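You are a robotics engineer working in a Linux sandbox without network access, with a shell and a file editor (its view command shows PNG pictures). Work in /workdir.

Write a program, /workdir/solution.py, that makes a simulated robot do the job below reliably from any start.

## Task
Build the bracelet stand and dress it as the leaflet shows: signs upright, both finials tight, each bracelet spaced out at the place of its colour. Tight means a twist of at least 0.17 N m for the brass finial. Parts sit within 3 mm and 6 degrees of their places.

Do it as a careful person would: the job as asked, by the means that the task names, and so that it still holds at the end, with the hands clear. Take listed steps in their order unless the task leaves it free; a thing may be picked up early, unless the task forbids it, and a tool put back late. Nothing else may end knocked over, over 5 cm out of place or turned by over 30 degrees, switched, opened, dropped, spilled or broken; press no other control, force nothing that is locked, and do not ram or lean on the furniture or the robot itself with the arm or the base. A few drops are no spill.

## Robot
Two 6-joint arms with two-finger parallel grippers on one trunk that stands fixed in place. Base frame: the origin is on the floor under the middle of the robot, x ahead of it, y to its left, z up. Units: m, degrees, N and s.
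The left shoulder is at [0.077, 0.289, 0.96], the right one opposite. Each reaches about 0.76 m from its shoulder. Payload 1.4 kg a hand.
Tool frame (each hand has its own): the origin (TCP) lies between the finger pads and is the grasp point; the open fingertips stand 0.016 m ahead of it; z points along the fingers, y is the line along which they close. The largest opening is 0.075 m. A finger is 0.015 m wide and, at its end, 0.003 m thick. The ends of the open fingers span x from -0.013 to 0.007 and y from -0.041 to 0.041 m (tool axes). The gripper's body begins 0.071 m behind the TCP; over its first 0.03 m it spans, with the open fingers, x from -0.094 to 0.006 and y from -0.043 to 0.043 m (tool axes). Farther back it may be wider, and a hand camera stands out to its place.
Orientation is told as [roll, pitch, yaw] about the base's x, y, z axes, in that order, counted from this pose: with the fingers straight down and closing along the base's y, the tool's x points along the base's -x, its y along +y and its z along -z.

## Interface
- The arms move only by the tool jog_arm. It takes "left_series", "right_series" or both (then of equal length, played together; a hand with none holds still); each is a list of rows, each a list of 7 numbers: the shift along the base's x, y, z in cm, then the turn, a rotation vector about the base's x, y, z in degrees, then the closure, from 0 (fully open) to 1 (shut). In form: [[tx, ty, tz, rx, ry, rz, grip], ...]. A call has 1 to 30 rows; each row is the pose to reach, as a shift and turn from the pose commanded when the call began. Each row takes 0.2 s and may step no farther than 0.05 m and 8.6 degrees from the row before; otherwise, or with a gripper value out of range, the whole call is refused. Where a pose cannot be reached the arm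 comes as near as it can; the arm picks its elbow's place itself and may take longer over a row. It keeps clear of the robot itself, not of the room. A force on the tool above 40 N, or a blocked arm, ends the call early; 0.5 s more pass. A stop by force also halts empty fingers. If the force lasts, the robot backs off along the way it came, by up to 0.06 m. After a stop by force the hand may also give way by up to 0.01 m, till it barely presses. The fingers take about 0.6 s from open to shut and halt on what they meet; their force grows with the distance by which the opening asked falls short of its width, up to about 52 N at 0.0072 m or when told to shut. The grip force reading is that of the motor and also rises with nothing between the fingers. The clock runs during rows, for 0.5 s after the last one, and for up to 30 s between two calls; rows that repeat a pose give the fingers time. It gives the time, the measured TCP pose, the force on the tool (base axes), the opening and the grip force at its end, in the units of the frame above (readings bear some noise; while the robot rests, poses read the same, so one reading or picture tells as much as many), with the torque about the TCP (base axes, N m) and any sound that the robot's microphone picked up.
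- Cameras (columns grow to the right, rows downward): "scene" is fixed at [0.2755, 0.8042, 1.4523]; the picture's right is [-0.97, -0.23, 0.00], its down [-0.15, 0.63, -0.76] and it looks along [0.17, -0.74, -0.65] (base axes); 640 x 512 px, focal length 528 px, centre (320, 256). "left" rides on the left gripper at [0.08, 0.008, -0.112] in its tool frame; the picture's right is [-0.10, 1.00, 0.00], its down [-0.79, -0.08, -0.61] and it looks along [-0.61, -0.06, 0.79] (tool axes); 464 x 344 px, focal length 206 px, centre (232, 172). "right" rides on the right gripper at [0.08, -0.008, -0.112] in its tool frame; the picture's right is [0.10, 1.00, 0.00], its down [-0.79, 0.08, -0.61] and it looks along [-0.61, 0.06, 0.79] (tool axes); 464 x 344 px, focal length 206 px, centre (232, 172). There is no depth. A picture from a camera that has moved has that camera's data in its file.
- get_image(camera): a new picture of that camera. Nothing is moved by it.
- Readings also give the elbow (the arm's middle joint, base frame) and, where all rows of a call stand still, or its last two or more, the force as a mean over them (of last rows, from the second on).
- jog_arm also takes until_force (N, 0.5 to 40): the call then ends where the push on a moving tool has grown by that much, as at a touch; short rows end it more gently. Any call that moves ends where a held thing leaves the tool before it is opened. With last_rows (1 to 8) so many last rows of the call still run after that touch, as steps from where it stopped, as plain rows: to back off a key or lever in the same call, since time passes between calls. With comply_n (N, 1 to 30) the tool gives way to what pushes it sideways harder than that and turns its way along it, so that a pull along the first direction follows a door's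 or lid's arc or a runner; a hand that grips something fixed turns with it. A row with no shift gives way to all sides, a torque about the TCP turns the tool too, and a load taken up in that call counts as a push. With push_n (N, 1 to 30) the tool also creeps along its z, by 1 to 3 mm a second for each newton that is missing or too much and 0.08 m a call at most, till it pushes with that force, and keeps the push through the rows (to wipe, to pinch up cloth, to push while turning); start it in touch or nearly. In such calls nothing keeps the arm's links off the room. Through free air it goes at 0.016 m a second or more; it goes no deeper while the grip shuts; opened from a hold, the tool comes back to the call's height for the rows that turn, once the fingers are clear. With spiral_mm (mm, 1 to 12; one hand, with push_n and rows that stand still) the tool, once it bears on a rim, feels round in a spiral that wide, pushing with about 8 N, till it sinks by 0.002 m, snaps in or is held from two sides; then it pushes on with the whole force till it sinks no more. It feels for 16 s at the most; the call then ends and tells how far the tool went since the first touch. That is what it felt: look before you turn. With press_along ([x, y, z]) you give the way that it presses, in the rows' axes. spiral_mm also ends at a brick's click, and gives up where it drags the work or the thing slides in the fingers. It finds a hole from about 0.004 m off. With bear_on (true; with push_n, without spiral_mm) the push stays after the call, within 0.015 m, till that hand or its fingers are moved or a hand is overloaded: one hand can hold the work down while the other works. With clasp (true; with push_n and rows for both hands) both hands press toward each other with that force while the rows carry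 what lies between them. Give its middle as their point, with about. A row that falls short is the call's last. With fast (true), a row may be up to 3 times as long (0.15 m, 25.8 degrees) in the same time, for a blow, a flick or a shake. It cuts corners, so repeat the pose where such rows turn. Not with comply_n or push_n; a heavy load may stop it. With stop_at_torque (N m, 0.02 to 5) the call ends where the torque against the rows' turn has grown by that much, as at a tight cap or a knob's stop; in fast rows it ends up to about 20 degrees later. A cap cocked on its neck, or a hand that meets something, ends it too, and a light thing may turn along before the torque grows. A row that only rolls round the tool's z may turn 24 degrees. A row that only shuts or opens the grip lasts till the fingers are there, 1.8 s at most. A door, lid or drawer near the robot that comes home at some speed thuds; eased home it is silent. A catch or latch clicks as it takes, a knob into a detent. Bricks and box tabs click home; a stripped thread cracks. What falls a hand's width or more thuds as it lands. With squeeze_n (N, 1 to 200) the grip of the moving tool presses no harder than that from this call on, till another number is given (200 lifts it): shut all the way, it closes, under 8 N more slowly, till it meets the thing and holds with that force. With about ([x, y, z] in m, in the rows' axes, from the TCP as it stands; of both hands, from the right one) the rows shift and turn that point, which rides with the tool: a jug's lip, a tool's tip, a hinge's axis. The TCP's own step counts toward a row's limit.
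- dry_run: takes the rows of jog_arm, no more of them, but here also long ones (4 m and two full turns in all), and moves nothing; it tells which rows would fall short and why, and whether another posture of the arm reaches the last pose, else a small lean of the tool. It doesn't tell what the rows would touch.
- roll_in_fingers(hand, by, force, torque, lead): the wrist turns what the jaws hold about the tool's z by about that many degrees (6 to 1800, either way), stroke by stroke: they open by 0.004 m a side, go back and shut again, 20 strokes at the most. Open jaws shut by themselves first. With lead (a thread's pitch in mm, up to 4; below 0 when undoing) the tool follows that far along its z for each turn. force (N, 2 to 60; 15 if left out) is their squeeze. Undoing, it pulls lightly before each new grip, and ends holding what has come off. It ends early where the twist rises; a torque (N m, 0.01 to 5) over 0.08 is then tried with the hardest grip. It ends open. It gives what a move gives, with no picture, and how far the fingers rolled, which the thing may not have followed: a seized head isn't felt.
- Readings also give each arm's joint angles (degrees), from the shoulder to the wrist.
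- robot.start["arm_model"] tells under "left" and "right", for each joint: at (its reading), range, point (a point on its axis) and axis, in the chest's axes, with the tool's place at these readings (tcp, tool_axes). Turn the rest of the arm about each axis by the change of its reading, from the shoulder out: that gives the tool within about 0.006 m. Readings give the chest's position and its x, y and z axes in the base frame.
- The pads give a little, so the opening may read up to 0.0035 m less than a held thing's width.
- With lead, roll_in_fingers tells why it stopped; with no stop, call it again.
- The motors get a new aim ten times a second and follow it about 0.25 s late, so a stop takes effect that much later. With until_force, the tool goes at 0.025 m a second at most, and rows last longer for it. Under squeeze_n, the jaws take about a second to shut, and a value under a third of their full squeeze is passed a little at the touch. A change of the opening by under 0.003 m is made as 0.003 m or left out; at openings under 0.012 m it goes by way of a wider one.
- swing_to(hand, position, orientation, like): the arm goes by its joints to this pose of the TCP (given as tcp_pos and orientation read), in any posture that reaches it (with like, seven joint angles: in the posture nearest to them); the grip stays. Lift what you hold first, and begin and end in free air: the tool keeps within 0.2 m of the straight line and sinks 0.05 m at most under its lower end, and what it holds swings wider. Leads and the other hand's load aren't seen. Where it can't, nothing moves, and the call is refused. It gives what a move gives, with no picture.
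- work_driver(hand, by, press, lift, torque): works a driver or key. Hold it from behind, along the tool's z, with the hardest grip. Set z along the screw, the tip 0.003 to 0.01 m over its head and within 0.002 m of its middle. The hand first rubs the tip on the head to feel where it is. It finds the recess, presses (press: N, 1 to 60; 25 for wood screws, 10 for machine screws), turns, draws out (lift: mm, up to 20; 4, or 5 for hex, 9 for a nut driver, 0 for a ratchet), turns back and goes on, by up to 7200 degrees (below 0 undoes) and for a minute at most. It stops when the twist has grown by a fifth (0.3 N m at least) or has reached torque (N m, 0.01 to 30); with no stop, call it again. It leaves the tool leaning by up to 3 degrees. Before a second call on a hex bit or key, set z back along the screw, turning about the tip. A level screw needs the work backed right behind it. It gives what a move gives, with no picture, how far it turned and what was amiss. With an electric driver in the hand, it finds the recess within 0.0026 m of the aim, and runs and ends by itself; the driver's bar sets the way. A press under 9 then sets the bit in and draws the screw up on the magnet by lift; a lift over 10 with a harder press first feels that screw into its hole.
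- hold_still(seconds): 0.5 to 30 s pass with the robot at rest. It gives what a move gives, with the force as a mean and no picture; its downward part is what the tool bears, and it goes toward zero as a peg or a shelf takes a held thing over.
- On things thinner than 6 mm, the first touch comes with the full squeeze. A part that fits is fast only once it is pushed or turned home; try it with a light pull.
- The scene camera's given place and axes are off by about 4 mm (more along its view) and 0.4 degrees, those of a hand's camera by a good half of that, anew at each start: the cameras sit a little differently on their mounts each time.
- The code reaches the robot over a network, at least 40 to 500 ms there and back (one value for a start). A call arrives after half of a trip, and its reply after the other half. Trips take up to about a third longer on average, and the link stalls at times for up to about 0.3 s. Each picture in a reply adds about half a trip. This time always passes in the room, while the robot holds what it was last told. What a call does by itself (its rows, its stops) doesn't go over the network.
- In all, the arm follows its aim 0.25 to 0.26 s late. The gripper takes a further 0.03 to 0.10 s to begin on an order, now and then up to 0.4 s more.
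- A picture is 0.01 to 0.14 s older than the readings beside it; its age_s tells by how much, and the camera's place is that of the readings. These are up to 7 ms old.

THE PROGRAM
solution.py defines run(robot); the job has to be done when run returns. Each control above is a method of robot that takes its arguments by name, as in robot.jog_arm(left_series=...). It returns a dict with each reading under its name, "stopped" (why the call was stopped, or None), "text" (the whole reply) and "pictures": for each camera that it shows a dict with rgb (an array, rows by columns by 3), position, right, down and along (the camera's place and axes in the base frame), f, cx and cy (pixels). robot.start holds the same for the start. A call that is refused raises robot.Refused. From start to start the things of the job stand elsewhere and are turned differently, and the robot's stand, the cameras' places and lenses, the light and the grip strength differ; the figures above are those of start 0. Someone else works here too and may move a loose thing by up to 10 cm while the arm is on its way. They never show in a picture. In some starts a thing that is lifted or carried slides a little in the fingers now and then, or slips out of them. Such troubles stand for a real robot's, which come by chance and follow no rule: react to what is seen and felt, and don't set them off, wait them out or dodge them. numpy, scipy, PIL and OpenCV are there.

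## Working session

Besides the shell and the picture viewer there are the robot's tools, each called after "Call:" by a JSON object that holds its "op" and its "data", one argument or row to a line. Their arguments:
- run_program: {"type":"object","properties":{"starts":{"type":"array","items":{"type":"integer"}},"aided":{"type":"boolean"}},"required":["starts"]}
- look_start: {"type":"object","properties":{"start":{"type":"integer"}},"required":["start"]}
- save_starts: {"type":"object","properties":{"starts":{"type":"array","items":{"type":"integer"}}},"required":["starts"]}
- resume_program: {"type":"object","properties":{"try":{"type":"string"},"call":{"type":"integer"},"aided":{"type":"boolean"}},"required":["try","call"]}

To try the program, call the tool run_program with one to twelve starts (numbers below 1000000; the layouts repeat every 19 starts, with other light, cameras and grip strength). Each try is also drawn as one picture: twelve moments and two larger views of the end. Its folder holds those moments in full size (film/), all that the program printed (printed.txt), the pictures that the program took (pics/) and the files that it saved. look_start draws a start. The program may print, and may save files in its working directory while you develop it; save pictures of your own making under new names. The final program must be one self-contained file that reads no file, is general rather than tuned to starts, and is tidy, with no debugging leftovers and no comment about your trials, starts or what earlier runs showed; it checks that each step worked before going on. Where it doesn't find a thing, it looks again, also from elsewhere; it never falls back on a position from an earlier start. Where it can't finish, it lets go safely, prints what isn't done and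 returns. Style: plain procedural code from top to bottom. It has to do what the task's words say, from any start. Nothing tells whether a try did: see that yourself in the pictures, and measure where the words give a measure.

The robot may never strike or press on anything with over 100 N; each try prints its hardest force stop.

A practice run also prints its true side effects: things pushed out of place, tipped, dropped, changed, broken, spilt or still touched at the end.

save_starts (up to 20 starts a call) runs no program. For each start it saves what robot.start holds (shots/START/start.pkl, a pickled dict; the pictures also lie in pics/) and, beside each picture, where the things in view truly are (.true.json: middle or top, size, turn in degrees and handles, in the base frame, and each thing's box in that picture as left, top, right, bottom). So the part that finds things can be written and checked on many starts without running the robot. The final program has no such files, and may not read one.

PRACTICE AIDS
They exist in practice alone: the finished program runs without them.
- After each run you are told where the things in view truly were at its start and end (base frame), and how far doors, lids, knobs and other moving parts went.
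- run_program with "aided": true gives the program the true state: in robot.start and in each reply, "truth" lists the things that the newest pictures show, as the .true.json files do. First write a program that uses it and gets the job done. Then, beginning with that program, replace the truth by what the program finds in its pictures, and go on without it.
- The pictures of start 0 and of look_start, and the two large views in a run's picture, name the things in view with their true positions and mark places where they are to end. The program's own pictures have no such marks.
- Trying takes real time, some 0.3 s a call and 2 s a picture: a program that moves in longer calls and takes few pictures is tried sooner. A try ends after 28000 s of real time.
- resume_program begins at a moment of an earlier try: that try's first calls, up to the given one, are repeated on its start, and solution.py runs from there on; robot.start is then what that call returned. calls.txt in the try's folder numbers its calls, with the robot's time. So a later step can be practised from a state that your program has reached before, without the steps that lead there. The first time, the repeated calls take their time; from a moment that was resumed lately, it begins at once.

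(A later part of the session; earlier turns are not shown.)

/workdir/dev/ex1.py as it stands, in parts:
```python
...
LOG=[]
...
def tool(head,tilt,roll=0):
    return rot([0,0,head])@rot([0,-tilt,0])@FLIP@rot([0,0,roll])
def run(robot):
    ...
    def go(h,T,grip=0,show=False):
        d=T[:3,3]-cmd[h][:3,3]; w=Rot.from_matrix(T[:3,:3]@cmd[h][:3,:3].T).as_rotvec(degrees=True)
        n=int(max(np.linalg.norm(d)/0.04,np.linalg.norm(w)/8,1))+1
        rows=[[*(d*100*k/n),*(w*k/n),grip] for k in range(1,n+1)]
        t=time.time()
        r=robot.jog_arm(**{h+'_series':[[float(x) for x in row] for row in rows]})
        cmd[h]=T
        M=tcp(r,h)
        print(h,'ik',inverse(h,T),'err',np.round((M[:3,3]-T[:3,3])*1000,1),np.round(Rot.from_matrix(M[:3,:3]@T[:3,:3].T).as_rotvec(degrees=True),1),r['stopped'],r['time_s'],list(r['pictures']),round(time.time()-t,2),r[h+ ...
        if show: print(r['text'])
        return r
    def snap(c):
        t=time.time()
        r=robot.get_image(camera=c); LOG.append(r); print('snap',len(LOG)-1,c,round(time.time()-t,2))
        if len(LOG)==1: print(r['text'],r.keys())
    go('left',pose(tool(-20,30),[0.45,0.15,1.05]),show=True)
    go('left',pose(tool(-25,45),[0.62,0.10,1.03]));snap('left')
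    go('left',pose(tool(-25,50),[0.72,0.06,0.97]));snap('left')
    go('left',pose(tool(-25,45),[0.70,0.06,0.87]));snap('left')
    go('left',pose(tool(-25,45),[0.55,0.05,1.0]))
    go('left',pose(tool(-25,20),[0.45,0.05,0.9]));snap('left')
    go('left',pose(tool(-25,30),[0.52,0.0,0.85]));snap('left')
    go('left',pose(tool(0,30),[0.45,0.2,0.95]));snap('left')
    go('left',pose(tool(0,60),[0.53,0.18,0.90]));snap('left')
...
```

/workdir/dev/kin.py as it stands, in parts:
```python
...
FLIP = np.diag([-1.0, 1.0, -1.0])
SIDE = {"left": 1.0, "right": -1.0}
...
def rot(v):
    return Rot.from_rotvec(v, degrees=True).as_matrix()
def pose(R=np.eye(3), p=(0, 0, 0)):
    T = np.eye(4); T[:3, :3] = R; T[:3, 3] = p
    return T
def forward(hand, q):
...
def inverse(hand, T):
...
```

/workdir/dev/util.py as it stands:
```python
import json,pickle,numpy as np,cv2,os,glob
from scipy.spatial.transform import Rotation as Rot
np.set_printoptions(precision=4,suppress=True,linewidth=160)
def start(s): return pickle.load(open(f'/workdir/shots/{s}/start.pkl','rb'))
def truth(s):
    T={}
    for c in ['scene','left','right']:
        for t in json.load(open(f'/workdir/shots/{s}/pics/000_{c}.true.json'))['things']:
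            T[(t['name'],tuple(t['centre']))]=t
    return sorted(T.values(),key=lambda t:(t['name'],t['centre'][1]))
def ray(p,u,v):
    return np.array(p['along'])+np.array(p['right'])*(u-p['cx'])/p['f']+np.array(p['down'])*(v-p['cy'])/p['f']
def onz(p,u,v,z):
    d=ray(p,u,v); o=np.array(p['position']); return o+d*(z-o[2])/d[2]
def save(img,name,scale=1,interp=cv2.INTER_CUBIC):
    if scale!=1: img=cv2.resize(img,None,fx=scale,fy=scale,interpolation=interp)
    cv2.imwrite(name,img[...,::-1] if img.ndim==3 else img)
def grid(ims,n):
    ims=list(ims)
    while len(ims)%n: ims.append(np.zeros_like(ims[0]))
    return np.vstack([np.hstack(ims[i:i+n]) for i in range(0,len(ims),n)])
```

Call:
{"op": "run_program", "data": {
  "starts": [0]
}}

```text
start 0: the program ran to its end; ended at 38 s after 36 calls; force stops 0; side effects: none; picture: runs/003_start0/film.png
truly, at the start (base frame, m): weighted stand base middle [0.494, -0.024, 0.754], turned -90.0 degrees; short oak post middle [0.605, 0.15, 0.809], turned -90.0 degrees; square brass collar middle [0.349, 0.079, 0.744], turned -104.0 degrees; velvet bar middle [0.489, 0.331, 0.763], turned 101.0 degrees; tall oak post middle [0.605, 0.21, 0.852], turned -90.0 degrees; square brass collar middle [0.734, 0.279, 0.744], turned -11.0 degrees; velvet bar middle [0.502, -0.278, 0.763], turned 101.0 degrees; sign plate middle [0.61, -0.295, 0.773], turned -90.0 degrees; sign plate middle [0.65, -0.295, 0.773], turned -90.0 degrees; sign plate middle [0.57, -0.295, 0.773], turned -90.0 degrees; wide laced bracelet middle [0.398, -0.386, 0.778], turned -87.0 degrees; wide laced bracelet middle [0.307, 0.161, 0.75], turned 171.0 degrees; wide laced bracelet middle [0.385, 0.274, 0.778], turned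 -90.0 degrees; wide laced bracelet middle [0.377, -0.189, 0.75], turned -69.0 degrees; wide laced bracelet middle [0.385, 0.226, 0.778], turned -90.0 degrees; wide laced bracelet middle [0.375, 0.412, 0.75], turned 70.0 degrees
truly, at the end (base frame, m): weighted stand base middle [0.494, -0.024, 0.754], turned -90.0 degrees; short oak post middle [0.605, 0.15, 0.809], turned -90.0 degrees; square brass collar middle [0.349, 0.079, 0.744], turned -104.0 degrees; velvet bar middle [0.489, 0.331, 0.763], turned 101.0 degrees; tall oak post middle [0.605, 0.21, 0.852], turned -90.0 degrees; square brass collar middle [0.734, 0.279, 0.744], turned -11.0 degrees; velvet bar middle [0.502, -0.278, 0.763], turned 101.0 degrees; sign plate middle [0.61, -0.295, 0.773], turned -90.0 degrees; sign plate middle [0.65, -0.295, 0.773], turned -90.0 degrees; sign plate middle [0.57, -0.295, 0.773], turned -90.0 degrees; wide laced bracelet middle [0.398, -0.386, 0.778], turned -87.0 degrees; wide laced bracelet middle [0.307, 0.161, 0.75], turned 171.0 degrees; wide laced bracelet middle [0.385, 0.274, 0.778], turned -90.0 degrees; wide laced bracelet middle [0.377, -0.189, 0.75], turned -69.0 degrees; wide laced bracelet middle [0.385, 0.226, 0.778], turned -90.0 degrees; wide laced bracelet middle [0.375, 0.412, 0.75], turned 70.0 degrees
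eft ik [ 16.16649246  11.78183986 100.57567403  38.63324466  98.00240869
  14.09309462] err [-79.4  29.7  59. ] [-0.7  2.2 -0.2] None 14.6 [] 0.71 [3.4, -1.6, 3.5]
snap 5 left 0.37
left ik [ 19.02662214  18.28364468 122.21226337 -19.08285471 106.39935948
   9.78295909] err [-94.1  35.7  56. ] [-1.   5.9  0.6] None 16.6 [] 0.56 [0.1, 1.7, 3.3]
snap 6 left 0.51
left ik [ -0.          11.33435007 113.02828132  25.63736861  90.
  -0.        ] err [-86.3  34.5  54.5] [0.4 2.3 1.5] None 18.6 [] 0.58 [-6.3, -0.7, -3.0]
snap 7 left 0.3
left ik [ -0.          12.34459215 118.18869735  39.4667105   90.
  -0.        ] err [-77.3  31.2  57.1] [-0.5  1.5  0.3] None 20.4 [] 0.53 [0.0, -2.4, 1.0]
snap 8 left 0.33
left ik [-27.84162607  13.09779827  73.79711322  93.10508851  90.
 -27.84162607] err [-63.3 -23.8 -20.6] [ 0.2 -0.8  0.9] None 22.5 [] 0.59 [-3.4, -3.9, -4.2]
right ik [-1.13261459 19.25161172 84.24267386 46.97475861 84.4600223  -9.67140031] err [-12.8  -4.9  -1.9] [-0.8  1.7  0.5] None 24.9 [] 0.83 [-7.7, 0.0, -3.3]
snap 9 right 0.33
right ik [11.0195294  49.2004006  50.23595683 36.09674927 97.76780941  7.84019773] err [-8.9  0.2 -0.7] [-0.2  1.   2.2] None 27.0 [] 0.64 [-10.7, -2.2, -3.1]
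snap 10 right 0.34
right ik [13.15290543 55.05102186 67.08590076 13.62456248 99.25928676  9.38262233] err [-2.8 -3.3 11.9] [-0.3  0.6  1. ] None 28.9 [] 0.52 [1.2, 0.0, 2.1]
snap 11 right 0.41
right ik [ 5.5611902  47.40747122 64.9073492  22.82033528 93.92926303  3.93853547] err [ -0.4  -2.9 -21.1] [-0.3  0.7 -1.7] None 30.7 [] 0.45 [-0.5, -1.3, -2.9]
right ik [-11.92751115  53.9447371   69.03082355  17.04040634  88.76115688
  -1.47678937] err [-8.  -2.7  0.2] [ 0.1  1.  -1.4] None 32.5 [] 0.54 [-12.5, 1.9, -0.6]
snap 12 right 0.32
right ik [  0.          28.74100829 103.20232769   8.05666402  90.
   0.        ] err [  0.9  -0.9 -10.9] [0.1 1.9 0.7] None 34.4 [] 0.55 [8.6, 1.1, -0.1]
snap 13 right 0.42
right ik [  0.          19.1523042  110.23680125  50.61089455  90.
   0.        ] err [ 8.9  1.6 -4.8] [ 0.6 -1.   0.5] None 36.7 [] 0.55 [6.4, -1.8, -1.9]
snap 14 right 0.31
snap 15 scene 0.57
{'stopped': None, 'text': 'right hand would fall short: row 1 (row 1: joint 4 at its end (1 is at the shoulder); short by 0.418 m and 0.0 degrees; no clear posture reaches the last pose from here)', 'right hand would fall short': 'row 1 (row 1: joint 4 at its end (1 is at the shoulder); short by 0.418 m and 0.0 degrees; no clear posture reaches the last pose from here)', 'pictures': {}}
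```

```bash
cd /workdir; ls runs/003_start0 runs/003_start0/*/ | head -80 | tr '\n' ' '; head -40 runs/003_start0/printed.txt; head -5 runs/003_start0/calls.txt | cut -c1-300
```

```text
runs/003_start0: calls.txt film film.png log.pkl pics printed.txt solution.py  runs/003_start0/film/: 00_0s.png 01_5s.png 02_5s.png 03_10s.png 04_17s.png 05_23s.png 06_23s.png 07_29s.png 08_34s.png 09_37s.png 10_37s.png 11_38s.png  runs/003_start0/pics/: 000_left.json 000_left.png 000_right.json 000_right.png 000_scene.json 000_scene.png 003_left.json 003_left.png 005_left.json 005_left.png 008_left.json 008_left.png 012_left.json 012_left.png 014_left.json 014_left.png 016_left.json 016_left.png 019_left.json 019_left.png 021_left.json 021_left.png 023_left.json 023_left.png 027_right.json 027_right.png 029_right.json 029_right.png 032_right.json 032_right.png 035_right.json 035_right.png 038_right.json 038_right.png 040_right.json 040_right.png 041_scene.json 041_scene.png left ik [21.16286017 15.934641   72.5949496  61.47551928 90.58140014  1.00710101] err [ -8.2   1.6 -15.9] [1.4 3.9 2.3] None 1.7 [] 0.58 [-0.7, -1.0, -3.4]
time_s: 1.7
left_tcp_pos: [0.4418, 0.1516, 1.0341]
left_orientation: [0.1, -25.9, -17.7]
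left_wrist_force: [-0.7, -1.0, -3.4]
left_torque: [0.02, 0.1, 0.1]
left_width: 0.0751
left_grasp_force: 0.1
left_joint angles: [21.6, 17.4, 0.0, 73.2, 63.6, 91.8, 3.5]
left_elbow: [0.152, 0.264, 1.2119]
right_tcp_pos: [0.2539, -0.4731, 0.9715]
right_orientation: [-0.3, 0.8, -0.8]
right_wrist_force: [-0.8, 0.5, 1.2]
right_torque: [0.03, 0.01, 0.02]
right_width: 0.0751
right_grasp_force: 0.1
right_joint angles: [-35.8, 5.3, 0.0, 101.0, 74.1, 90.7, -35.0]
right_elbow: [0.096, -0.3259, 1.223]
left joints allow a turn about the tool's z of: [120.0, -120.0]
chest position: [-0.0, -0.0, 0.9599]
chest axes: [[1.0, 0.0, 0.0], [0.0, 1.0, 0.0], [0.0, 0.0, 1.0]]
left ik [18.74608074 52.77158847 24.75797565 57.64143096 85.58221096 -4.43098018] err [-2.1 -4.5  9. ] [-0.6 -1.4  1.1] None 3.4 [] 0.6 [-9.6, 2.5, -3.9]
snap 0 left 0.69
taken dict_keys(['stopped', 'text', 'taken', 'pictures'])
left ik None err [-92.3  31.   62.9] [1.3 2.9 0.7] None 4.9 [] 0.43 [-4.0, 0.6, 0.8]
snap 1 left 0.3
left ik None err [-98.5  37.8  31. ] [2.9 8.5 0.6] None 6.7 [] 0.59 [11.7, -4.4, 0.6]
snap 2 left 0.31
left ik [27.4095547  31.96254315 67.91475557 35.14804201 91.70356128  1.70431478] err [-78.5  29.7  57.2] [ 0.8  1.9 -1.2] None 8.8 [] 0.57 [6.4, -2.3, 4.1]
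left ik [32.92579711 35.3935004  76.17776627 48.60483453 92.70314784  7.45335638] err [-83.   34.2  62.4] [ 0.6  1.8 -0.5] None 10.5 [] 0.5 [0.0, 2.5, 1.3]
snap 3 left 0.46
left ik [33.83299346 49.5682826  65.83983121 34.88699981 94.40335656  7.66472903] err [-102.    47.2   49.6] [ 2.9  6.6 -0.3] None 12.2 [] 0.51 [-6.8, 6.5, -1.9]
snap 4 left 0.31
left ik [ 16.16649246  11.78183986 100.57567403  38.63324466  98.00240869
  14.09309462] err [-79.4  29.7  59. ] [-0.7  2.2 -0.2] None 14.6 [] 0.71 [3.4, -1.6, 3.5]
snap 5 left 0.37
left ik [ 19.02662214  18.28364468 122.21226337 -19.08285471 106.39935948
   9.78295909] err [-94.1  35.7  56. ] [-1.   5.9  0.6] None 16.6 [] 0.56 [0.1, 1.7, 3.3]
snap 6 left 0.51
left ik [ -0.          11.33435007 113.02828132  25.63736861  90.
1 1.7 s jog_arm
2 3.4 s jog_arm
3 3.7 s get_image
4 4.9 s jog_arm
5 5.2 s get_image
```

```bash
cd /workdir; python3 -c "
import sys; sys.path.insert(0,'dev')
from util import *
L=pickle.load(open('runs/003_start0/log.pkl','rb'))
ims=[list(r['pictures'].values())[0]['rgb'] for r in L]
save(grid(ims[:15],4),'/tmp/a.png')
"
```

```text
(no output)
```

View /tmp/a.png

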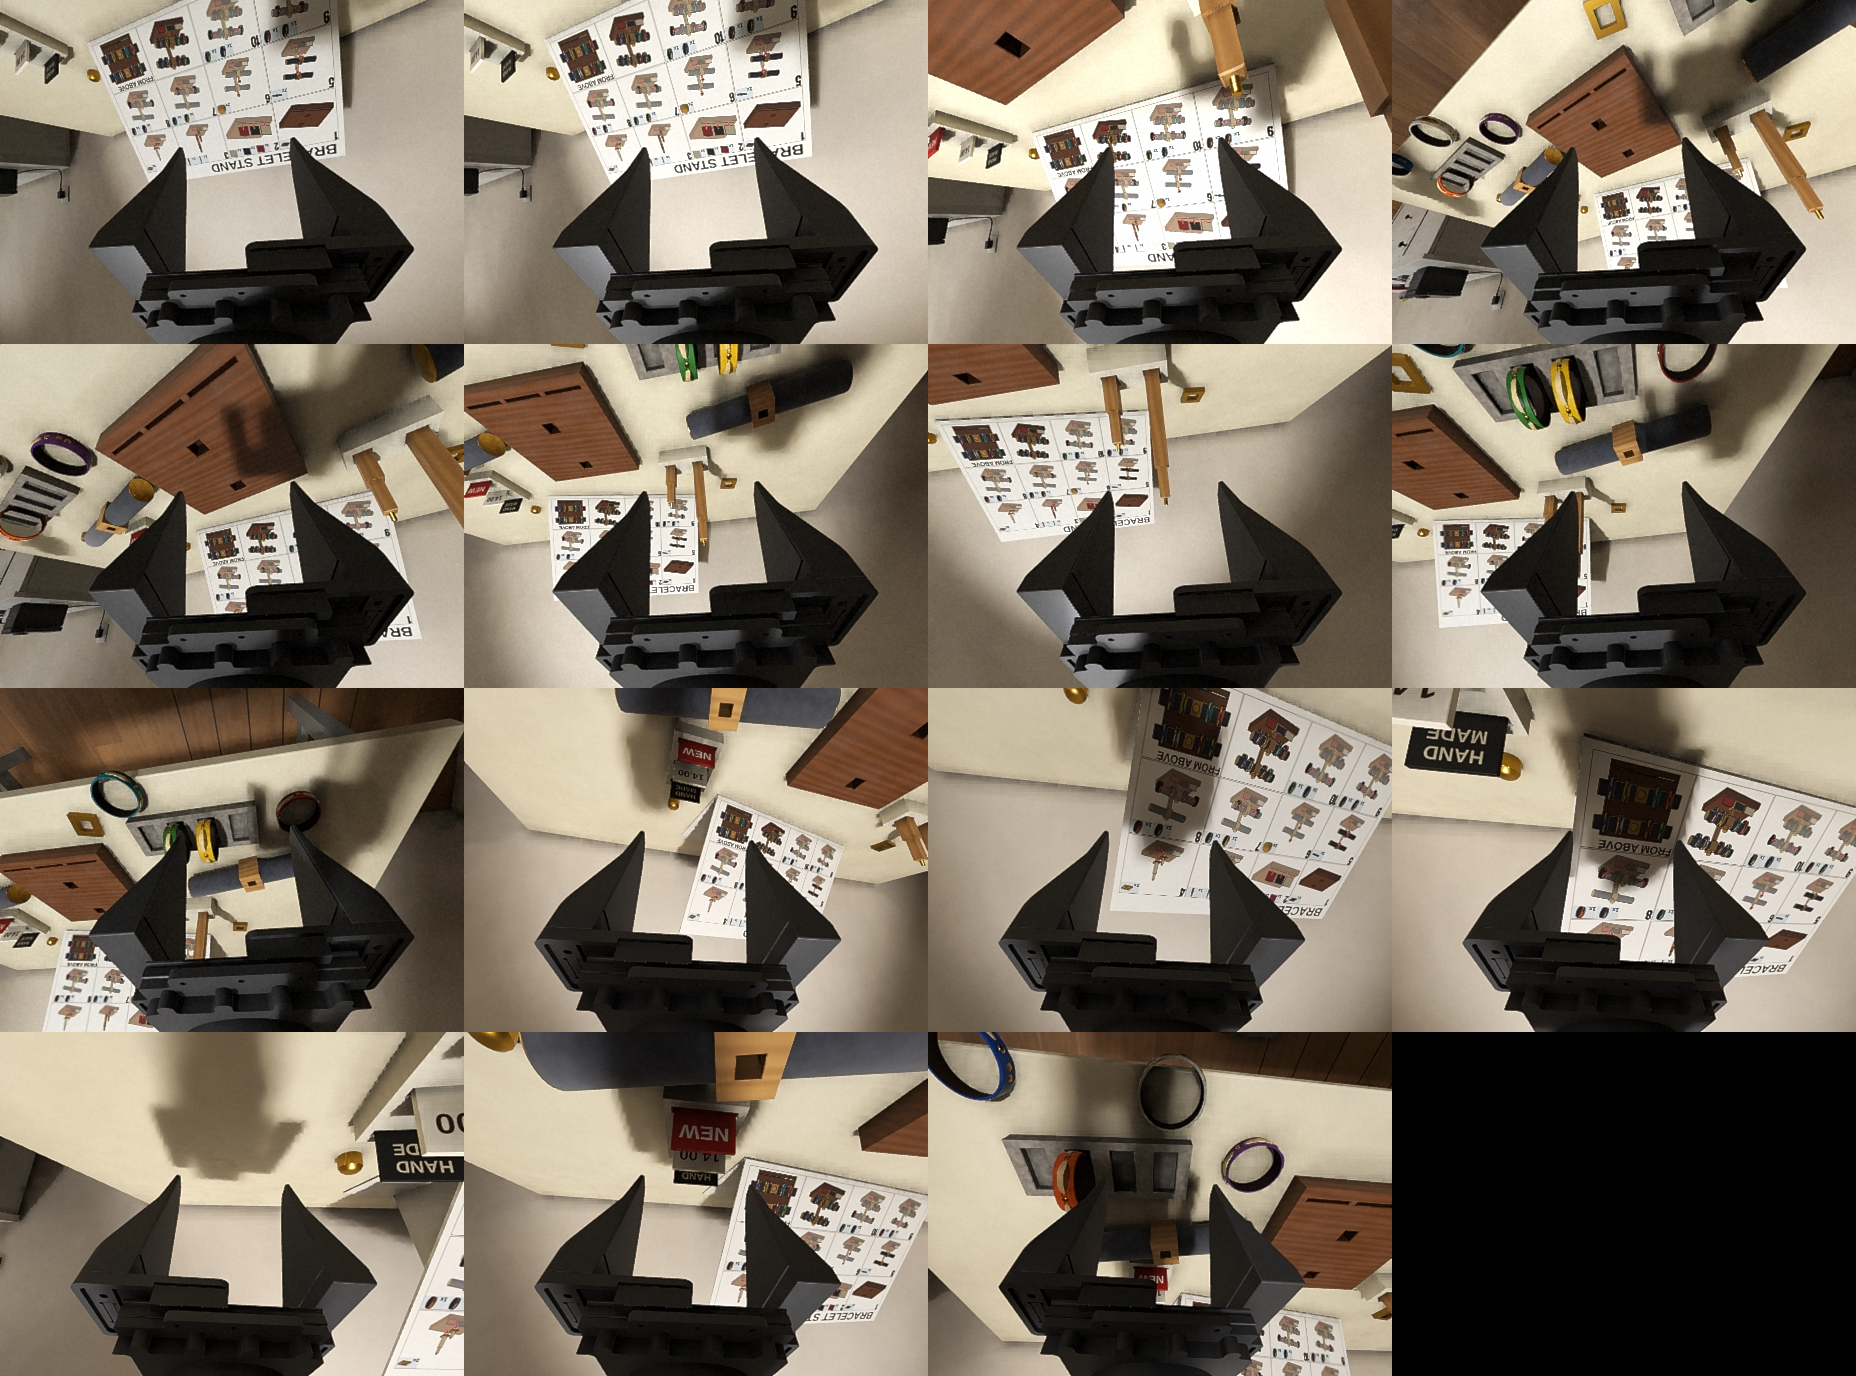

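```bash
cd /workdir; cat > dev/leaf.py <<'E'
from util import *
im0=start(0)['pictures']['scene']['rgb']
W,H=840,620
src=np.float32([[34.5,152.5],[187,68],[253.5,185],[138,291]])
H0=cv2.getPerspectiveTransform(src,np.float32([[0,0],[W,0],[W,H],[0,H]]))
ref=cv2.warpPerspective(im0,H0,(W,H),flags=cv2.INTER_CUBIC)
sift=cv2.SIFT_create(contrastThreshold=0.02)
def feats(im,up):
    g=cv2.resize(cv2.cvtColor(im,cv2.COLOR_RGB2GRAY),None,fx=up,fy=up,interpolation=cv2.INTER_CUBIC)
    k,d=sift.detectAndCompute(g,None); return (np.float32([a.pt for a in k])+.5)/up-.5,d
def align(im,ref,H1=None):
    if H1 is None:
        best=None
        A=cv2.AffineFeature_create(sift,3)
        g=cv2.resize(cv2.cvtColor(im,cv2.COLOR_RGB2GRAY),None,fx=2,fy=2,interpolation=cv2.INTER_CUBIC)
        k,d=A.detectAndCompute(g,None); p=(np.float32([a.pt for a in k])+.5)/2-.5
        pr,dr=feats(ref,0.6)
        m=cv2.BFMatcher().knnMatch(dr,d,k=2); m=[a for a,b in m if a.distance<0.92*b.distance]
        H1,inl=cv2.findHomography(p[[a.trainIdx for a in m]],pr[[a.queryIdx for a in m]],cv2.USAC_MAGSAC,6,maxIters=50000)
    return H1
if __name__=='__main__':
    out=[];Hs={}
    for s in range(19):
        p=start(s)['pictures']['scene']; im=p['rgb']
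        H1=align(im,ref); Hs[s]=H1
        c=cv2.perspectiveTransform(np.float32([[[0,H],[W,H]]]),np.linalg.inv(H1))[0]
        print(s,onz(p,*c[0],.74),onz(p,*c[1],.74))
        out.append(cv2.warpPerspective(im,H1,(W,H),flags=cv2.INTER_CUBIC))
    pickle.dump(Hs,open('/tmp/Hs.pkl','wb'))
    save(grid([o[430:,420:] for o in out],4),'/tmp/a.png')
E
cd dev; python3 leaf.py
```

```text
0 [0.7865 0.1685 0.74  ] [ 0.6911 -0.2427  0.74  ]
1 [0.6467 0.1503 0.74  ] [ 0.6493 -0.2676  0.74  ]
2 [0.6559 0.1572 0.74  ] [ 0.604  -0.2642  0.74  ]
3 [0.7288 0.274  0.74  ] [ 0.761  -0.1423  0.74  ]
4 [0.6816 0.2327 0.74  ] [ 0.6524 -0.1885  0.74  ]
5 [0.6203 0.3356 0.74  ] [ 0.6697 -0.0833  0.74  ]
6 [0.7137 0.3363 0.74  ] [ 0.6682 -0.0757  0.74  ]
7 [0.614  0.2125 0.74  ] [ 0.6548 -0.2095  0.74  ]
8 [0.7095 0.1957 0.74  ] [ 0.6936 -0.217   0.74  ]
9 [0.6332 0.2774 0.74  ] [ 0.5968 -0.1441  0.74  ]
10 [0.7244 0.1206 0.74  ] [ 0.7151 -0.3023  0.74  ]
11 [0.6945 0.1876 0.74  ] [ 0.707  -0.2312  0.74  ]
12 [0.6842 0.2271 0.74  ] [ 0.6793 -0.199   0.74  ]
13 [0.7434 0.3904 0.74  ] [ 0.7286 -0.0502  0.74  ]
14 [0.6533 0.2439 0.74  ] [ 0.6443 -0.1798  0.74  ]
15 [0.6743 0.3762 0.74  ] [ 0.6674 -0.0412  0.74  ]
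16 [0.7007 0.2721 0.74  ] [ 0.7196 -0.1451  0.74  ]
17 [0.7817 0.1613 0.74  ] [ 0.7869 -0.2636  0.74  ]
18 [0.6327 0.1229 0.74  ] [ 0.6618 -0.2971  0.74  ]
```

View /tmp/a.png

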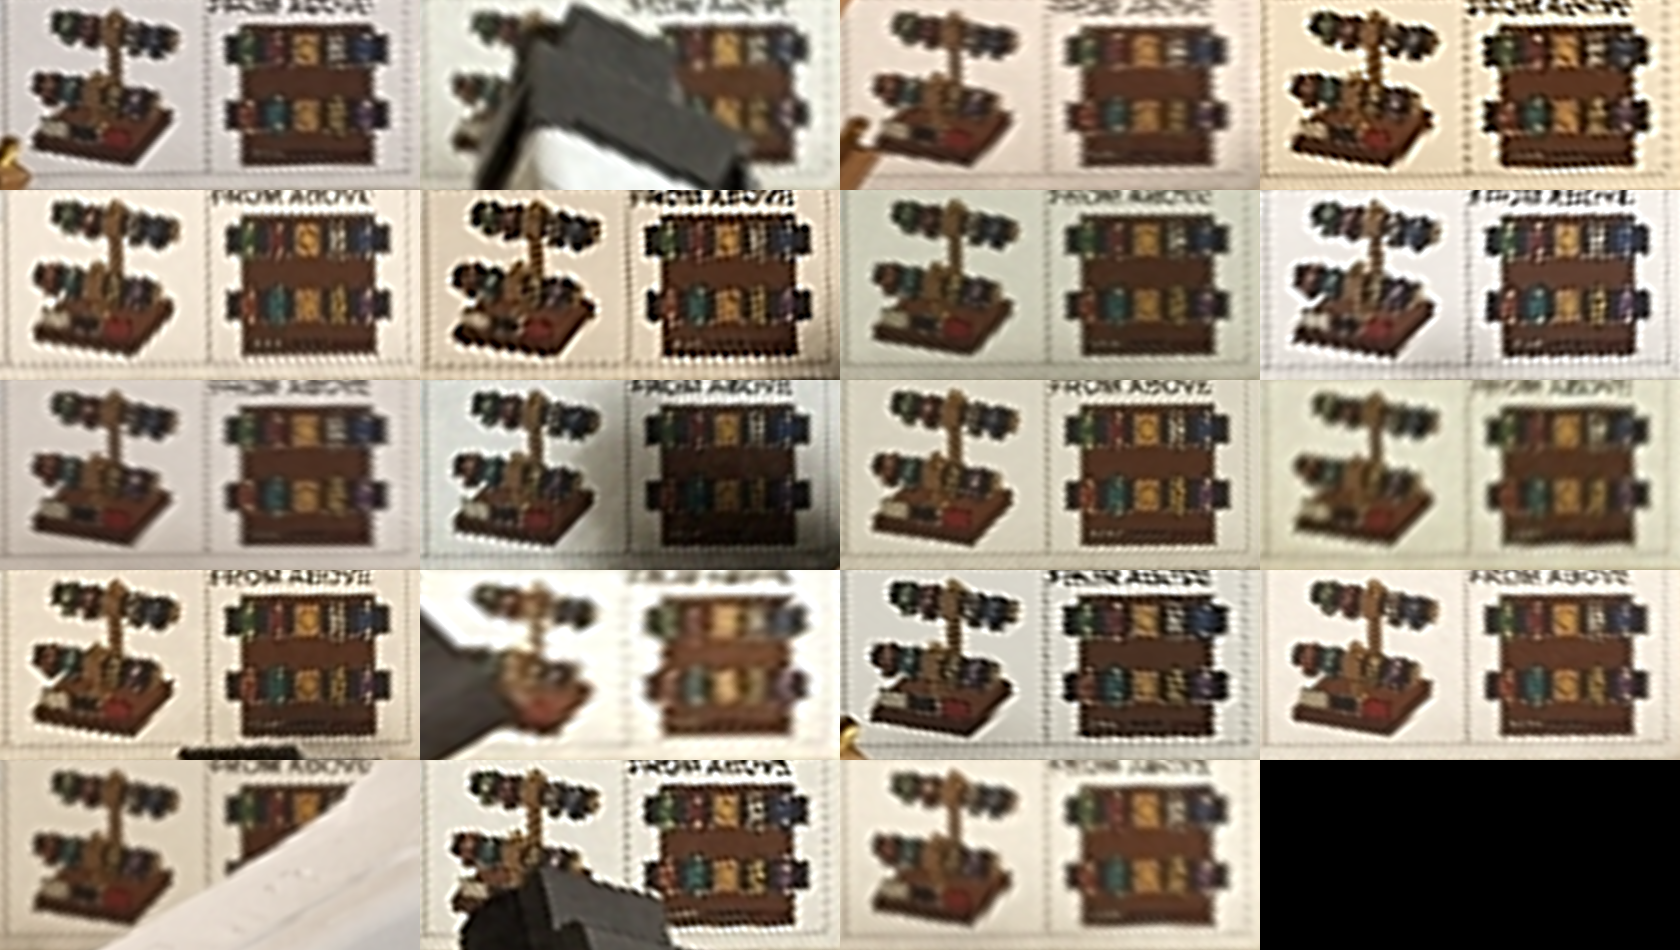

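```bash
cd /workdir; python3 - <<'E'
s=open('dev/ex1.py').read()
head=s[:s.index("    go('left',pose(tool(-20,30)")].replace("print(h,'ik'","(lambda *a:0)(h,'ik'").replace("; print('snap',len(LOG)-1,c,round(time.time()-t,2))","").replace("if len(LOG)==1: print(r['text'],r.keys())","")
open('dev/exhead.py','w').write(head)
body='''
    a=np.array([0.656,0.157,0.74]); b=np.array([0.604,-0.264,0.74]); ex=(b-a)/np.linalg.norm(b-a)
    back=np.cross([0,0,1],ex); up=back*np.sin(np.radians(31))+np.array([0,0,np.cos(np.radians(31))]); n=np.cross(ex,up)
    hd=np.degrees(np.arctan2(back[1],back[0]))
    for h,cols in (('right',(3.5,3.3,2.5,2.0,1.5)),('left',(0.5,1.0,1.5))):
        go(h,pose(tool(hd,30),[0.42,0.1*SIDE[h],1.05]))
        for c in cols:
            for row in (0.5,0.7,1.4,2.3) if c>1.8 or h=='left' else (1.4,2.3):
                P=a+ex*0.105*c+up*(0.005+0.088*row)
                R=tool(hd-SIDE[h]*10,48)
                T=pose(R,P+n*0.045+up*0.04)
                if inverse(h,T) is None: print('no',c,row); continue
                go(h,T); snap(h)
        go(h,pose(tool(hd,30),[0.42,0.1*SIDE[h],1.05]))
        go(h,pose(tool(0,0),[0.3,0.35*SIDE[h],1.05]))
    pickle.dump(LOG,open('log.pkl','wb'))
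'''
open('solution.py','w').write(open('dev/kin.py').read()+head+body)
E
```

```text
(no output)
```

Call:
{"op": "run_program", "data": {
  "starts": [2]
}}

```text
start 2: the program ran to its end; ended at 35 s after 40 calls; force stops 0; side effects: none; picture: runs/004_start2/film.png
truly, at the start (base frame, m): weighted stand base middle [0.457, -0.031, 0.754], turned 83.0 degrees; short oak post middle [0.505, 0.2, 0.809], turned -90.0 degrees; square brass collar middle [0.694, 0.235, 0.744], turned -108.0 degrees; velvet bar middle [0.627, 0.359, 0.763], turned -171.0 degrees; tall oak post middle [0.505, 0.26, 0.852], turned -90.0 degrees; square brass collar middle [0.547, 0.467, 0.744], turned -67.0 degrees; velvet bar middle [0.402, -0.306, 0.763], turned -90.0 degrees; sign plate middle [0.51, -0.245, 0.773], turned -90.0 degrees; sign plate middle [0.55, -0.245, 0.773], turned -90.0 degrees; sign plate middle [0.47, -0.245, 0.773], turned -90.0 degrees; wide laced bracelet middle [0.346, -0.324, 0.772], turned 0.0 degrees; wide laced bracelet middle [0.337, 0.153, 0.75], turned -175.0 degrees; wide laced bracelet middle [0.377, 0.34, 0.778], turned -86.0 degrees; wide laced bracelet middle [0.26, -0.148, 0.75], turned 33.0 degrees; wide laced bracelet middle [0.242, 0.155, 0.75], turned 82.0 degrees; wide laced bracelet middle [0.24, 0.404, 0.75], turned 161.0 degrees
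truly, at the end (base frame, m): weighted stand base middle [0.457, -0.031, 0.754], turned 83.0 degrees; short oak post middle [0.505, 0.2, 0.809], turned -90.0 degrees; square brass collar middle [0.694, 0.235, 0.744], turned -108.0 degrees; velvet bar middle [0.627, 0.359, 0.763], turned -171.0 degrees; tall oak post middle [0.505, 0.26, 0.852], turned -90.0 degrees; square brass collar middle [0.547, 0.467, 0.744], turned -67.0 degrees; velvet bar middle [0.402, -0.306, 0.763], turned -90.0 degrees; sign plate middle [0.51, -0.245, 0.773], turned -90.0 degrees; sign plate middle [0.55, -0.245, 0.773], turned -90.0 degrees; sign plate middle [0.47, -0.245, 0.773], turned -90.0 degrees; wide laced bracelet middle [0.346, -0.324, 0.772], turned 0.0 degrees; wide laced bracelet middle [0.337, 0.153, 0.75], turned -175.0 degrees; wide laced bracelet middle [0.377, 0.34, 0.778], turned -86.0 degrees; wide laced bracelet middle [0.26, -0.148, 0.75], turned 33.0 degrees; wide laced bracelet middle [0.242, 0.155, 0.75], turned 82.0 degrees; wide laced bracelet middle [0.24, 0.404, 0.75], turned 161.0 degrees
no 3.5 2.3
no 3.3 2.3
no 2.5 2.3
no 2.0 1.4
no 2.0 2.3
no 1.5 1.4
no 1.5 2.3
no 0.5 1.4
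no 0.5 2.3
no 1.0 1.4
no 1.0 2.3
no 1.5 1.4
no 1.5 2.3
```

```bash
cd /workdir/dev; cat > leaf2.py <<'E'
from leaf import *
L=pickle.load(open('../runs/004_start2/log.pkl','rb'))
Hs=pickle.load(open('/tmp/Hs.pkl','rb'))
ref=cv2.warpPerspective(start(15)['pictures']['scene']['rgb'],Hs[15],(W,H),flags=cv2.INTER_CUBIC)
ref[:,:200]=cv2.warpPerspective(start(10)['pictures']['scene']['rgb'],Hs[10],(W,H),flags=cv2.INTER_CUBIC)[:,:200]
ims=[list(r['pictures'].values())[0]['rgb'] for r in L]
S=np.diag([2.,2,1]); acc=np.zeros((H*2,W*2,3)); wt=np.zeros((H*2,W*2))+1e-9
HH=[]
for im in ims:
    H1=align(im,ref); HH.append(H1)
pickle.dump(HH,open('/tmp/HH.pkl','wb'))
for im,H1 in zip(ims,HH):
    if H1 is None: continue
    m=np.zeros(im.shape[:2],np.float32); m[2:138,2:-2]=1; m[138:220,192:285]=1
    w=cv2.warpPerspective(im,S@H1,(W*2,H*2),flags=cv2.INTER_CUBIC).astype(float)
    yy,xx=np.mgrid[:H*2,:W*2]; Hi=np.linalg.inv(S@H1)
    den=Hi[2,0]*xx+Hi[2,1]*yy+Hi[2,2]; sc=np.abs(np.linalg.det(Hi)/den**3)
    mm=cv2.warpPerspective(m,S@H1,(W*2,H*2))*sc**4*1e6
    k=mm>wt
    g=200/np.percentile(w[mm>0],85) if (mm>0).any() else 1
    acc[k]=w[k]*g; wt[k]=mm[k]
save(np.clip(255*(acc/230).clip(0)**0.8,0,255).astype(np.uint8),'/tmp/a.png')
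E
python3 leaf2.py
```

```text
(no output)
```

View /tmp/a.png

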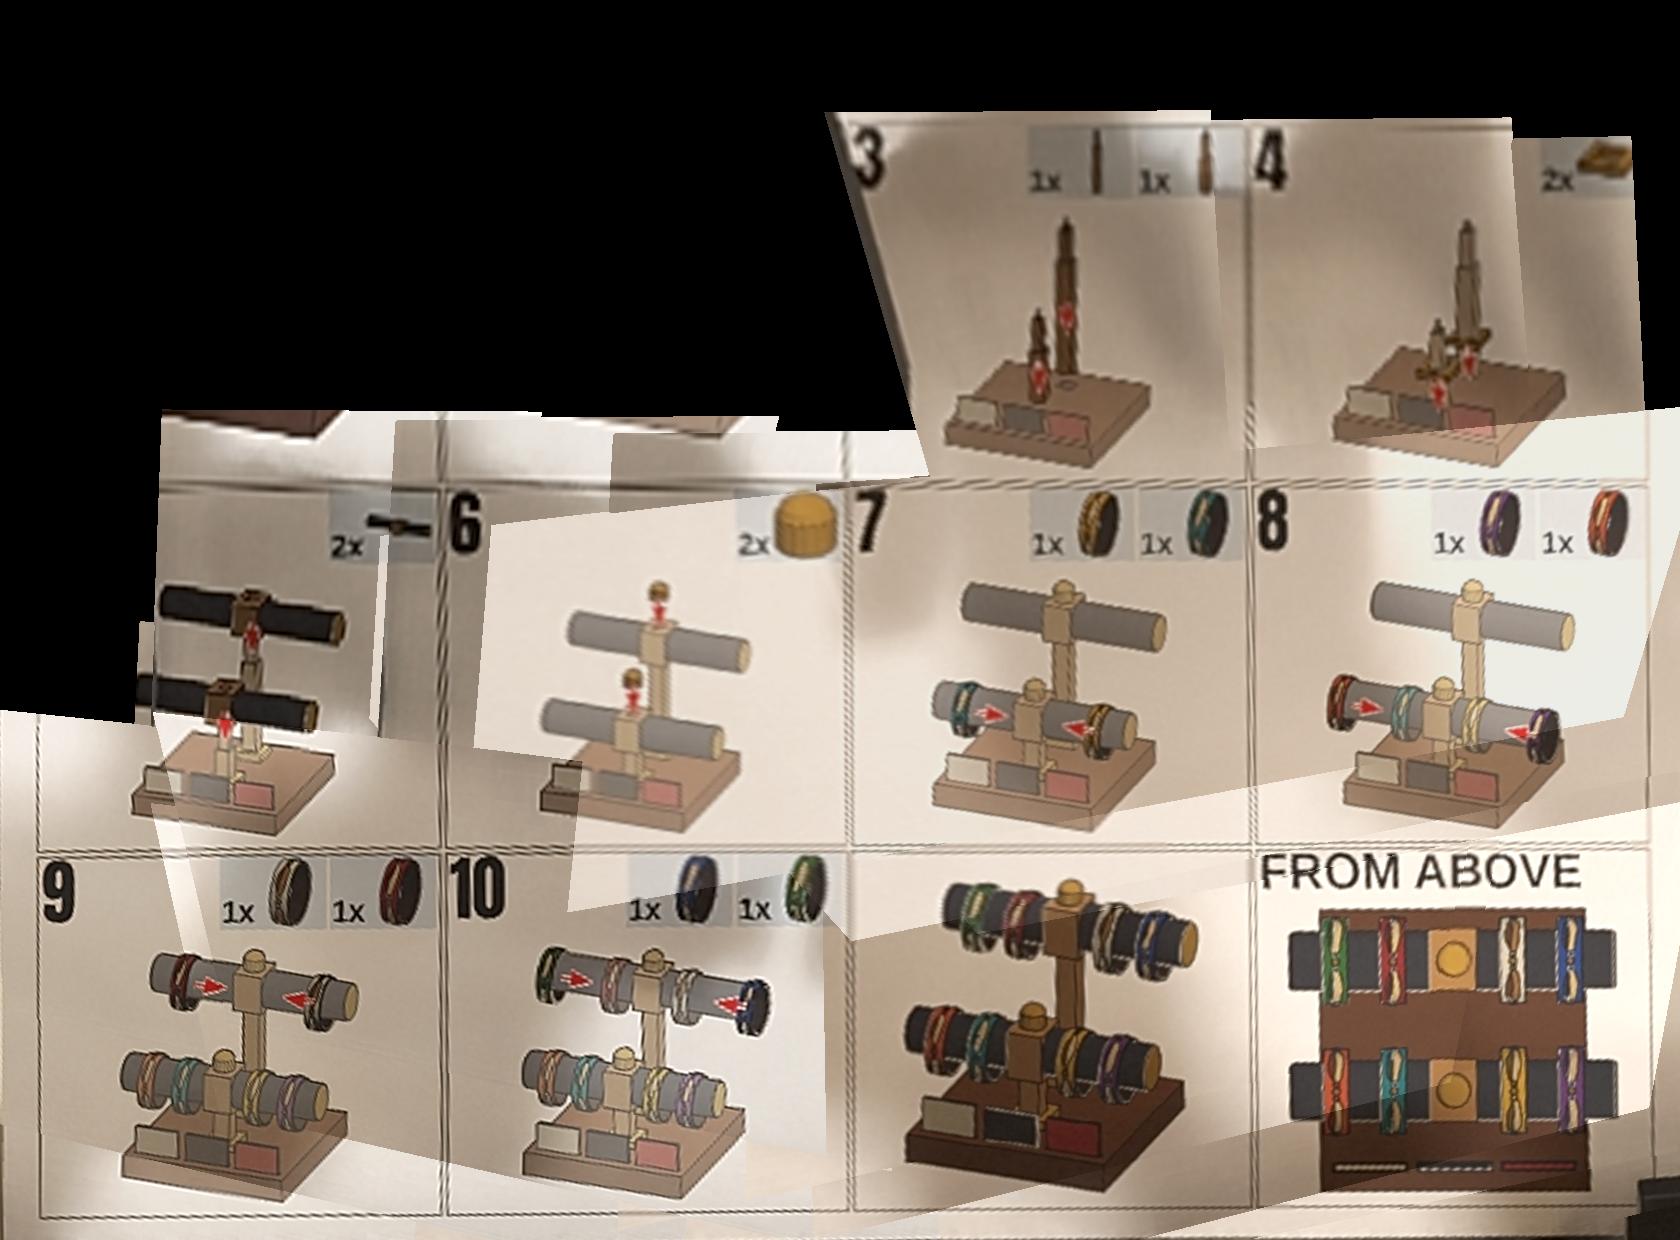

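```bash
cd /workdir
cat > dev/ex2.py <<'E'
import pickle
LOG=[]
def tcp(r,h): return pose(Rot.from_euler('xyz',r[h+'_orientation'],degrees=True).as_matrix()@FLIP,r[h+'_tcp_pos'])
def tool(head,tilt,roll=0):
    return rot([0,0,head])@rot([0,-tilt,0])@FLIP@rot([0,0,roll])
def run(robot):
    cmd={}
    def swing(h,T):
        r=robot.swing_to(hand=h,position=[float(x) for x in T[:3,3]],orientation=[float(x) for x in Rot.from_matrix(T[:3,:3]@FLIP).as_euler('xyz',degrees=True)])
        cmd[h]=inverse(h,T); rec(h,r,'swing'); return r
    def rec(h,r,tag):
        LOG.append(dict(h=h,tag=tag,cmd=cmd[h].copy(),q=inverse(h,tcp(r,h)),F=np.array(r[h+'_wrist_force']+r[h+'_torque']),t=r['time_s'],st=r['stopped']))
    def goq(h,q,tag,n=None,rep=0):
        T0=forward(h,cmd[h]); n=n or int(np.abs(q-cmd[h]).max()/3)+1
        rows=[]
        for k in range(1,n+1):
            T=forward(h,cmd[h]+(q-cmd[h])*k/n)
            rows.append([float(x) for x in [*(100*(T[:3,3]-T0[:3,3])),*Rot.from_matrix(T[:3,:3]@T0[:3,:3].T).as_rotvec(degrees=True),0]])
        r=robot.jog_arm(**{h+'_series':rows+rows[-1:]*rep}); cmd[h]=q.copy(); rec(h,r,tag); return r
    rng=np.random.default_rng(1)
    for h in SIDE:
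      for T in (pose(tool(0,20),[0.36,0.33*SIDE[h],1.05]),pose(tool(0,45),[0.6,0.4*SIDE[h],1.05])):
        swing(h,T); q0=cmd[h].copy()
        rec(h,robot.hold_still(seconds=2),'hold')
        for a in [5,4,3,2,1,0.5,0,-0.5,-1,-1.5,-2,-2.25,-2.5,-2.75,-3,-4,-5,-4,-3,-2,-1,0,0.25,0.5,0.75,1,1.25,1.5,2,5]:
            goq(h,q0+a*np.array([1,1,-1,1,1,1]),'ramp')
        rec(h,robot.hold_still(seconds=2),'hold')
        for k in range(12):
            goq(h,q0+rng.uniform(-8,8,6),'rand',rep=k%3)
            rec(h,robot.hold_still(seconds=1),'hold')
    pickle.dump(LOG,open('log.pkl','wb'))
E
cat dev/kin.py dev/ex2.py > solution.py
```

```text
(no output)
```

Call:
{"op": "run_program", "data": {
  "starts": [0,17]
}}

```text
start 0: the program ran to its end; ended at 318 s after 228 calls; force stops 0; side effects: none; picture: runs/005_start0/film.png
truly, at the start (base frame, m): weighted stand base middle [0.494, -0.024, 0.754], turned -90.0 degrees; short oak post middle [0.605, 0.15, 0.809], turned -90.0 degrees; square brass collar middle [0.349, 0.079, 0.744], turned -104.0 degrees; velvet bar middle [0.489, 0.331, 0.763], turned 101.0 degrees; tall oak post middle [0.605, 0.21, 0.852], turned -90.0 degrees; square brass collar middle [0.734, 0.279, 0.744], turned -11.0 degrees; velvet bar middle [0.502, -0.278, 0.763], turned 101.0 degrees; sign plate middle [0.61, -0.295, 0.773], turned -90.0 degrees; sign plate middle [0.65, -0.295, 0.773], turned -90.0 degrees; sign plate middle [0.57, -0.295, 0.773], turned -90.0 degrees; wide laced bracelet middle [0.398, -0.386, 0.778], turned -87.0 degrees; wide laced bracelet middle [0.307, 0.161, 0.75], turned 171.0 degrees; wide laced bracelet middle [0.385, 0.274, 0.778], turned -90.0 degrees; wide laced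 bracelet middle [0.377, -0.189, 0.75], turned -69.0 degrees; wide laced bracelet middle [0.385, 0.226, 0.778], turned -90.0 degrees; wide laced bracelet middle [0.375, 0.412, 0.75], turned 70.0 degrees
truly, at the end (base frame, m): weighted stand base middle [0.494, -0.024, 0.754], turned -90.0 degrees; short oak post middle [0.605, 0.15, 0.809], turned -90.0 degrees; square brass collar middle [0.349, 0.079, 0.744], turned -104.0 degrees; velvet bar middle [0.489, 0.331, 0.763], turned 101.0 degrees; tall oak post middle [0.605, 0.21, 0.852], turned -90.0 degrees; square brass collar middle [0.734, 0.279, 0.744], turned -11.0 degrees; velvet bar middle [0.502, -0.278, 0.763], turned 101.0 degrees; sign plate middle [0.61, -0.295, 0.773], turned -90.0 degrees; sign plate middle [0.65, -0.295, 0.773], turned -90.0 degrees; sign plate middle [0.57, -0.295, 0.773], turned -90.0 degrees; wide laced bracelet middle [0.398, -0.386, 0.778], turned -87.0 degrees; wide laced bracelet middle [0.307, 0.161, 0.75], turned 171.0 degrees; wide laced bracelet middle [0.385, 0.274, 0.778], turned -90.0 degrees; wide laced bracelet middle [0.377, -0.189, 0.75], turned -69.0 degrees; wide laced bracelet middle [0.385, 0.226, 0.778], turned -90.0 degrees; wide laced bracelet middle [0.375, 0.412, 0.75], turned 70.0 degrees

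start 17: the program ran to its end; ended at 271 s after 228 calls; force stops 0; side effects: none; picture: runs/005_start17/film.png
truly, at the start (base frame, m): weighted stand base middle [0.477, 0.057, 0.754], turned -166.0 degrees; short oak post middle [0.605, 0.25, 0.809], turned -90.0 degrees; square brass collar middle [0.67, 0.04, 0.744], turned -85.0 degrees; velvet bar middle [0.484, 0.409, 0.763], turned 89.0 degrees; tall oak post middle [0.605, 0.31, 0.852], turned -90.0 degrees; square brass collar middle [0.552, 0.323, 0.744], turned -20.0 degrees; velvet bar middle [0.51, -0.279, 0.763], turned -84.0 degrees; sign plate middle [0.61, -0.195, 0.773], turned -90.0 degrees; sign plate middle [0.65, -0.195, 0.773], turned -90.0 degrees; sign plate middle [0.57, -0.195, 0.773], turned -90.0 degrees; wide laced bracelet middle [0.387, -0.266, 0.778], turned -81.0 degrees; wide laced bracelet middle [0.371, 0.234, 0.778], turned -100.0 degrees; wide laced bracelet middle [0.387, 0.329, 0.778], turned -100.0 degrees; wide laced bracelet middle [0.373, -0.171, 0.778], turned -81.0 degrees; wide laced bracelet middle [0.379, 0.282, 0.778], turned -100.0 degrees; wide laced bracelet middle [0.384, 0.48, 0.75], turned 22.0 degrees
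truly, at the end (base frame, m): weighted stand base middle [0.477, 0.057, 0.754], turned -166.0 degrees; short oak post middle [0.605, 0.25, 0.809], turned -90.0 degrees; square brass collar middle [0.67, 0.04, 0.744], turned -85.0 degrees; velvet bar middle [0.484, 0.409, 0.763], turned 89.0 degrees; tall oak post middle [0.605, 0.31, 0.852], turned -90.0 degrees; square brass collar middle [0.552, 0.323, 0.744], turned -20.0 degrees; velvet bar middle [0.51, -0.279, 0.763], turned -84.0 degrees; sign plate middle [0.61, -0.195, 0.773], turned -90.0 degrees; sign plate middle [0.65, -0.195, 0.773], turned -90.0 degrees; sign plate middle [0.57, -0.195, 0.773], turned -90.0 degrees; wide laced bracelet middle [0.387, -0.266, 0.778], turned -81.0 degrees; wide laced bracelet middle [0.371, 0.234, 0.778], turned -100.0 degrees; wide laced bracelet middle [0.387, 0.329, 0.778], turned -100.0 degrees; wide laced bracelet middle [0.373, -0.171, 0.778], turned -81.0 degrees; wide laced bracelet middle [0.379, 0.282, 0.778], turned -100.0 degrees; wide laced bracelet middle [0.384, 0.48, 0.75], turned 22.0 degrees
```

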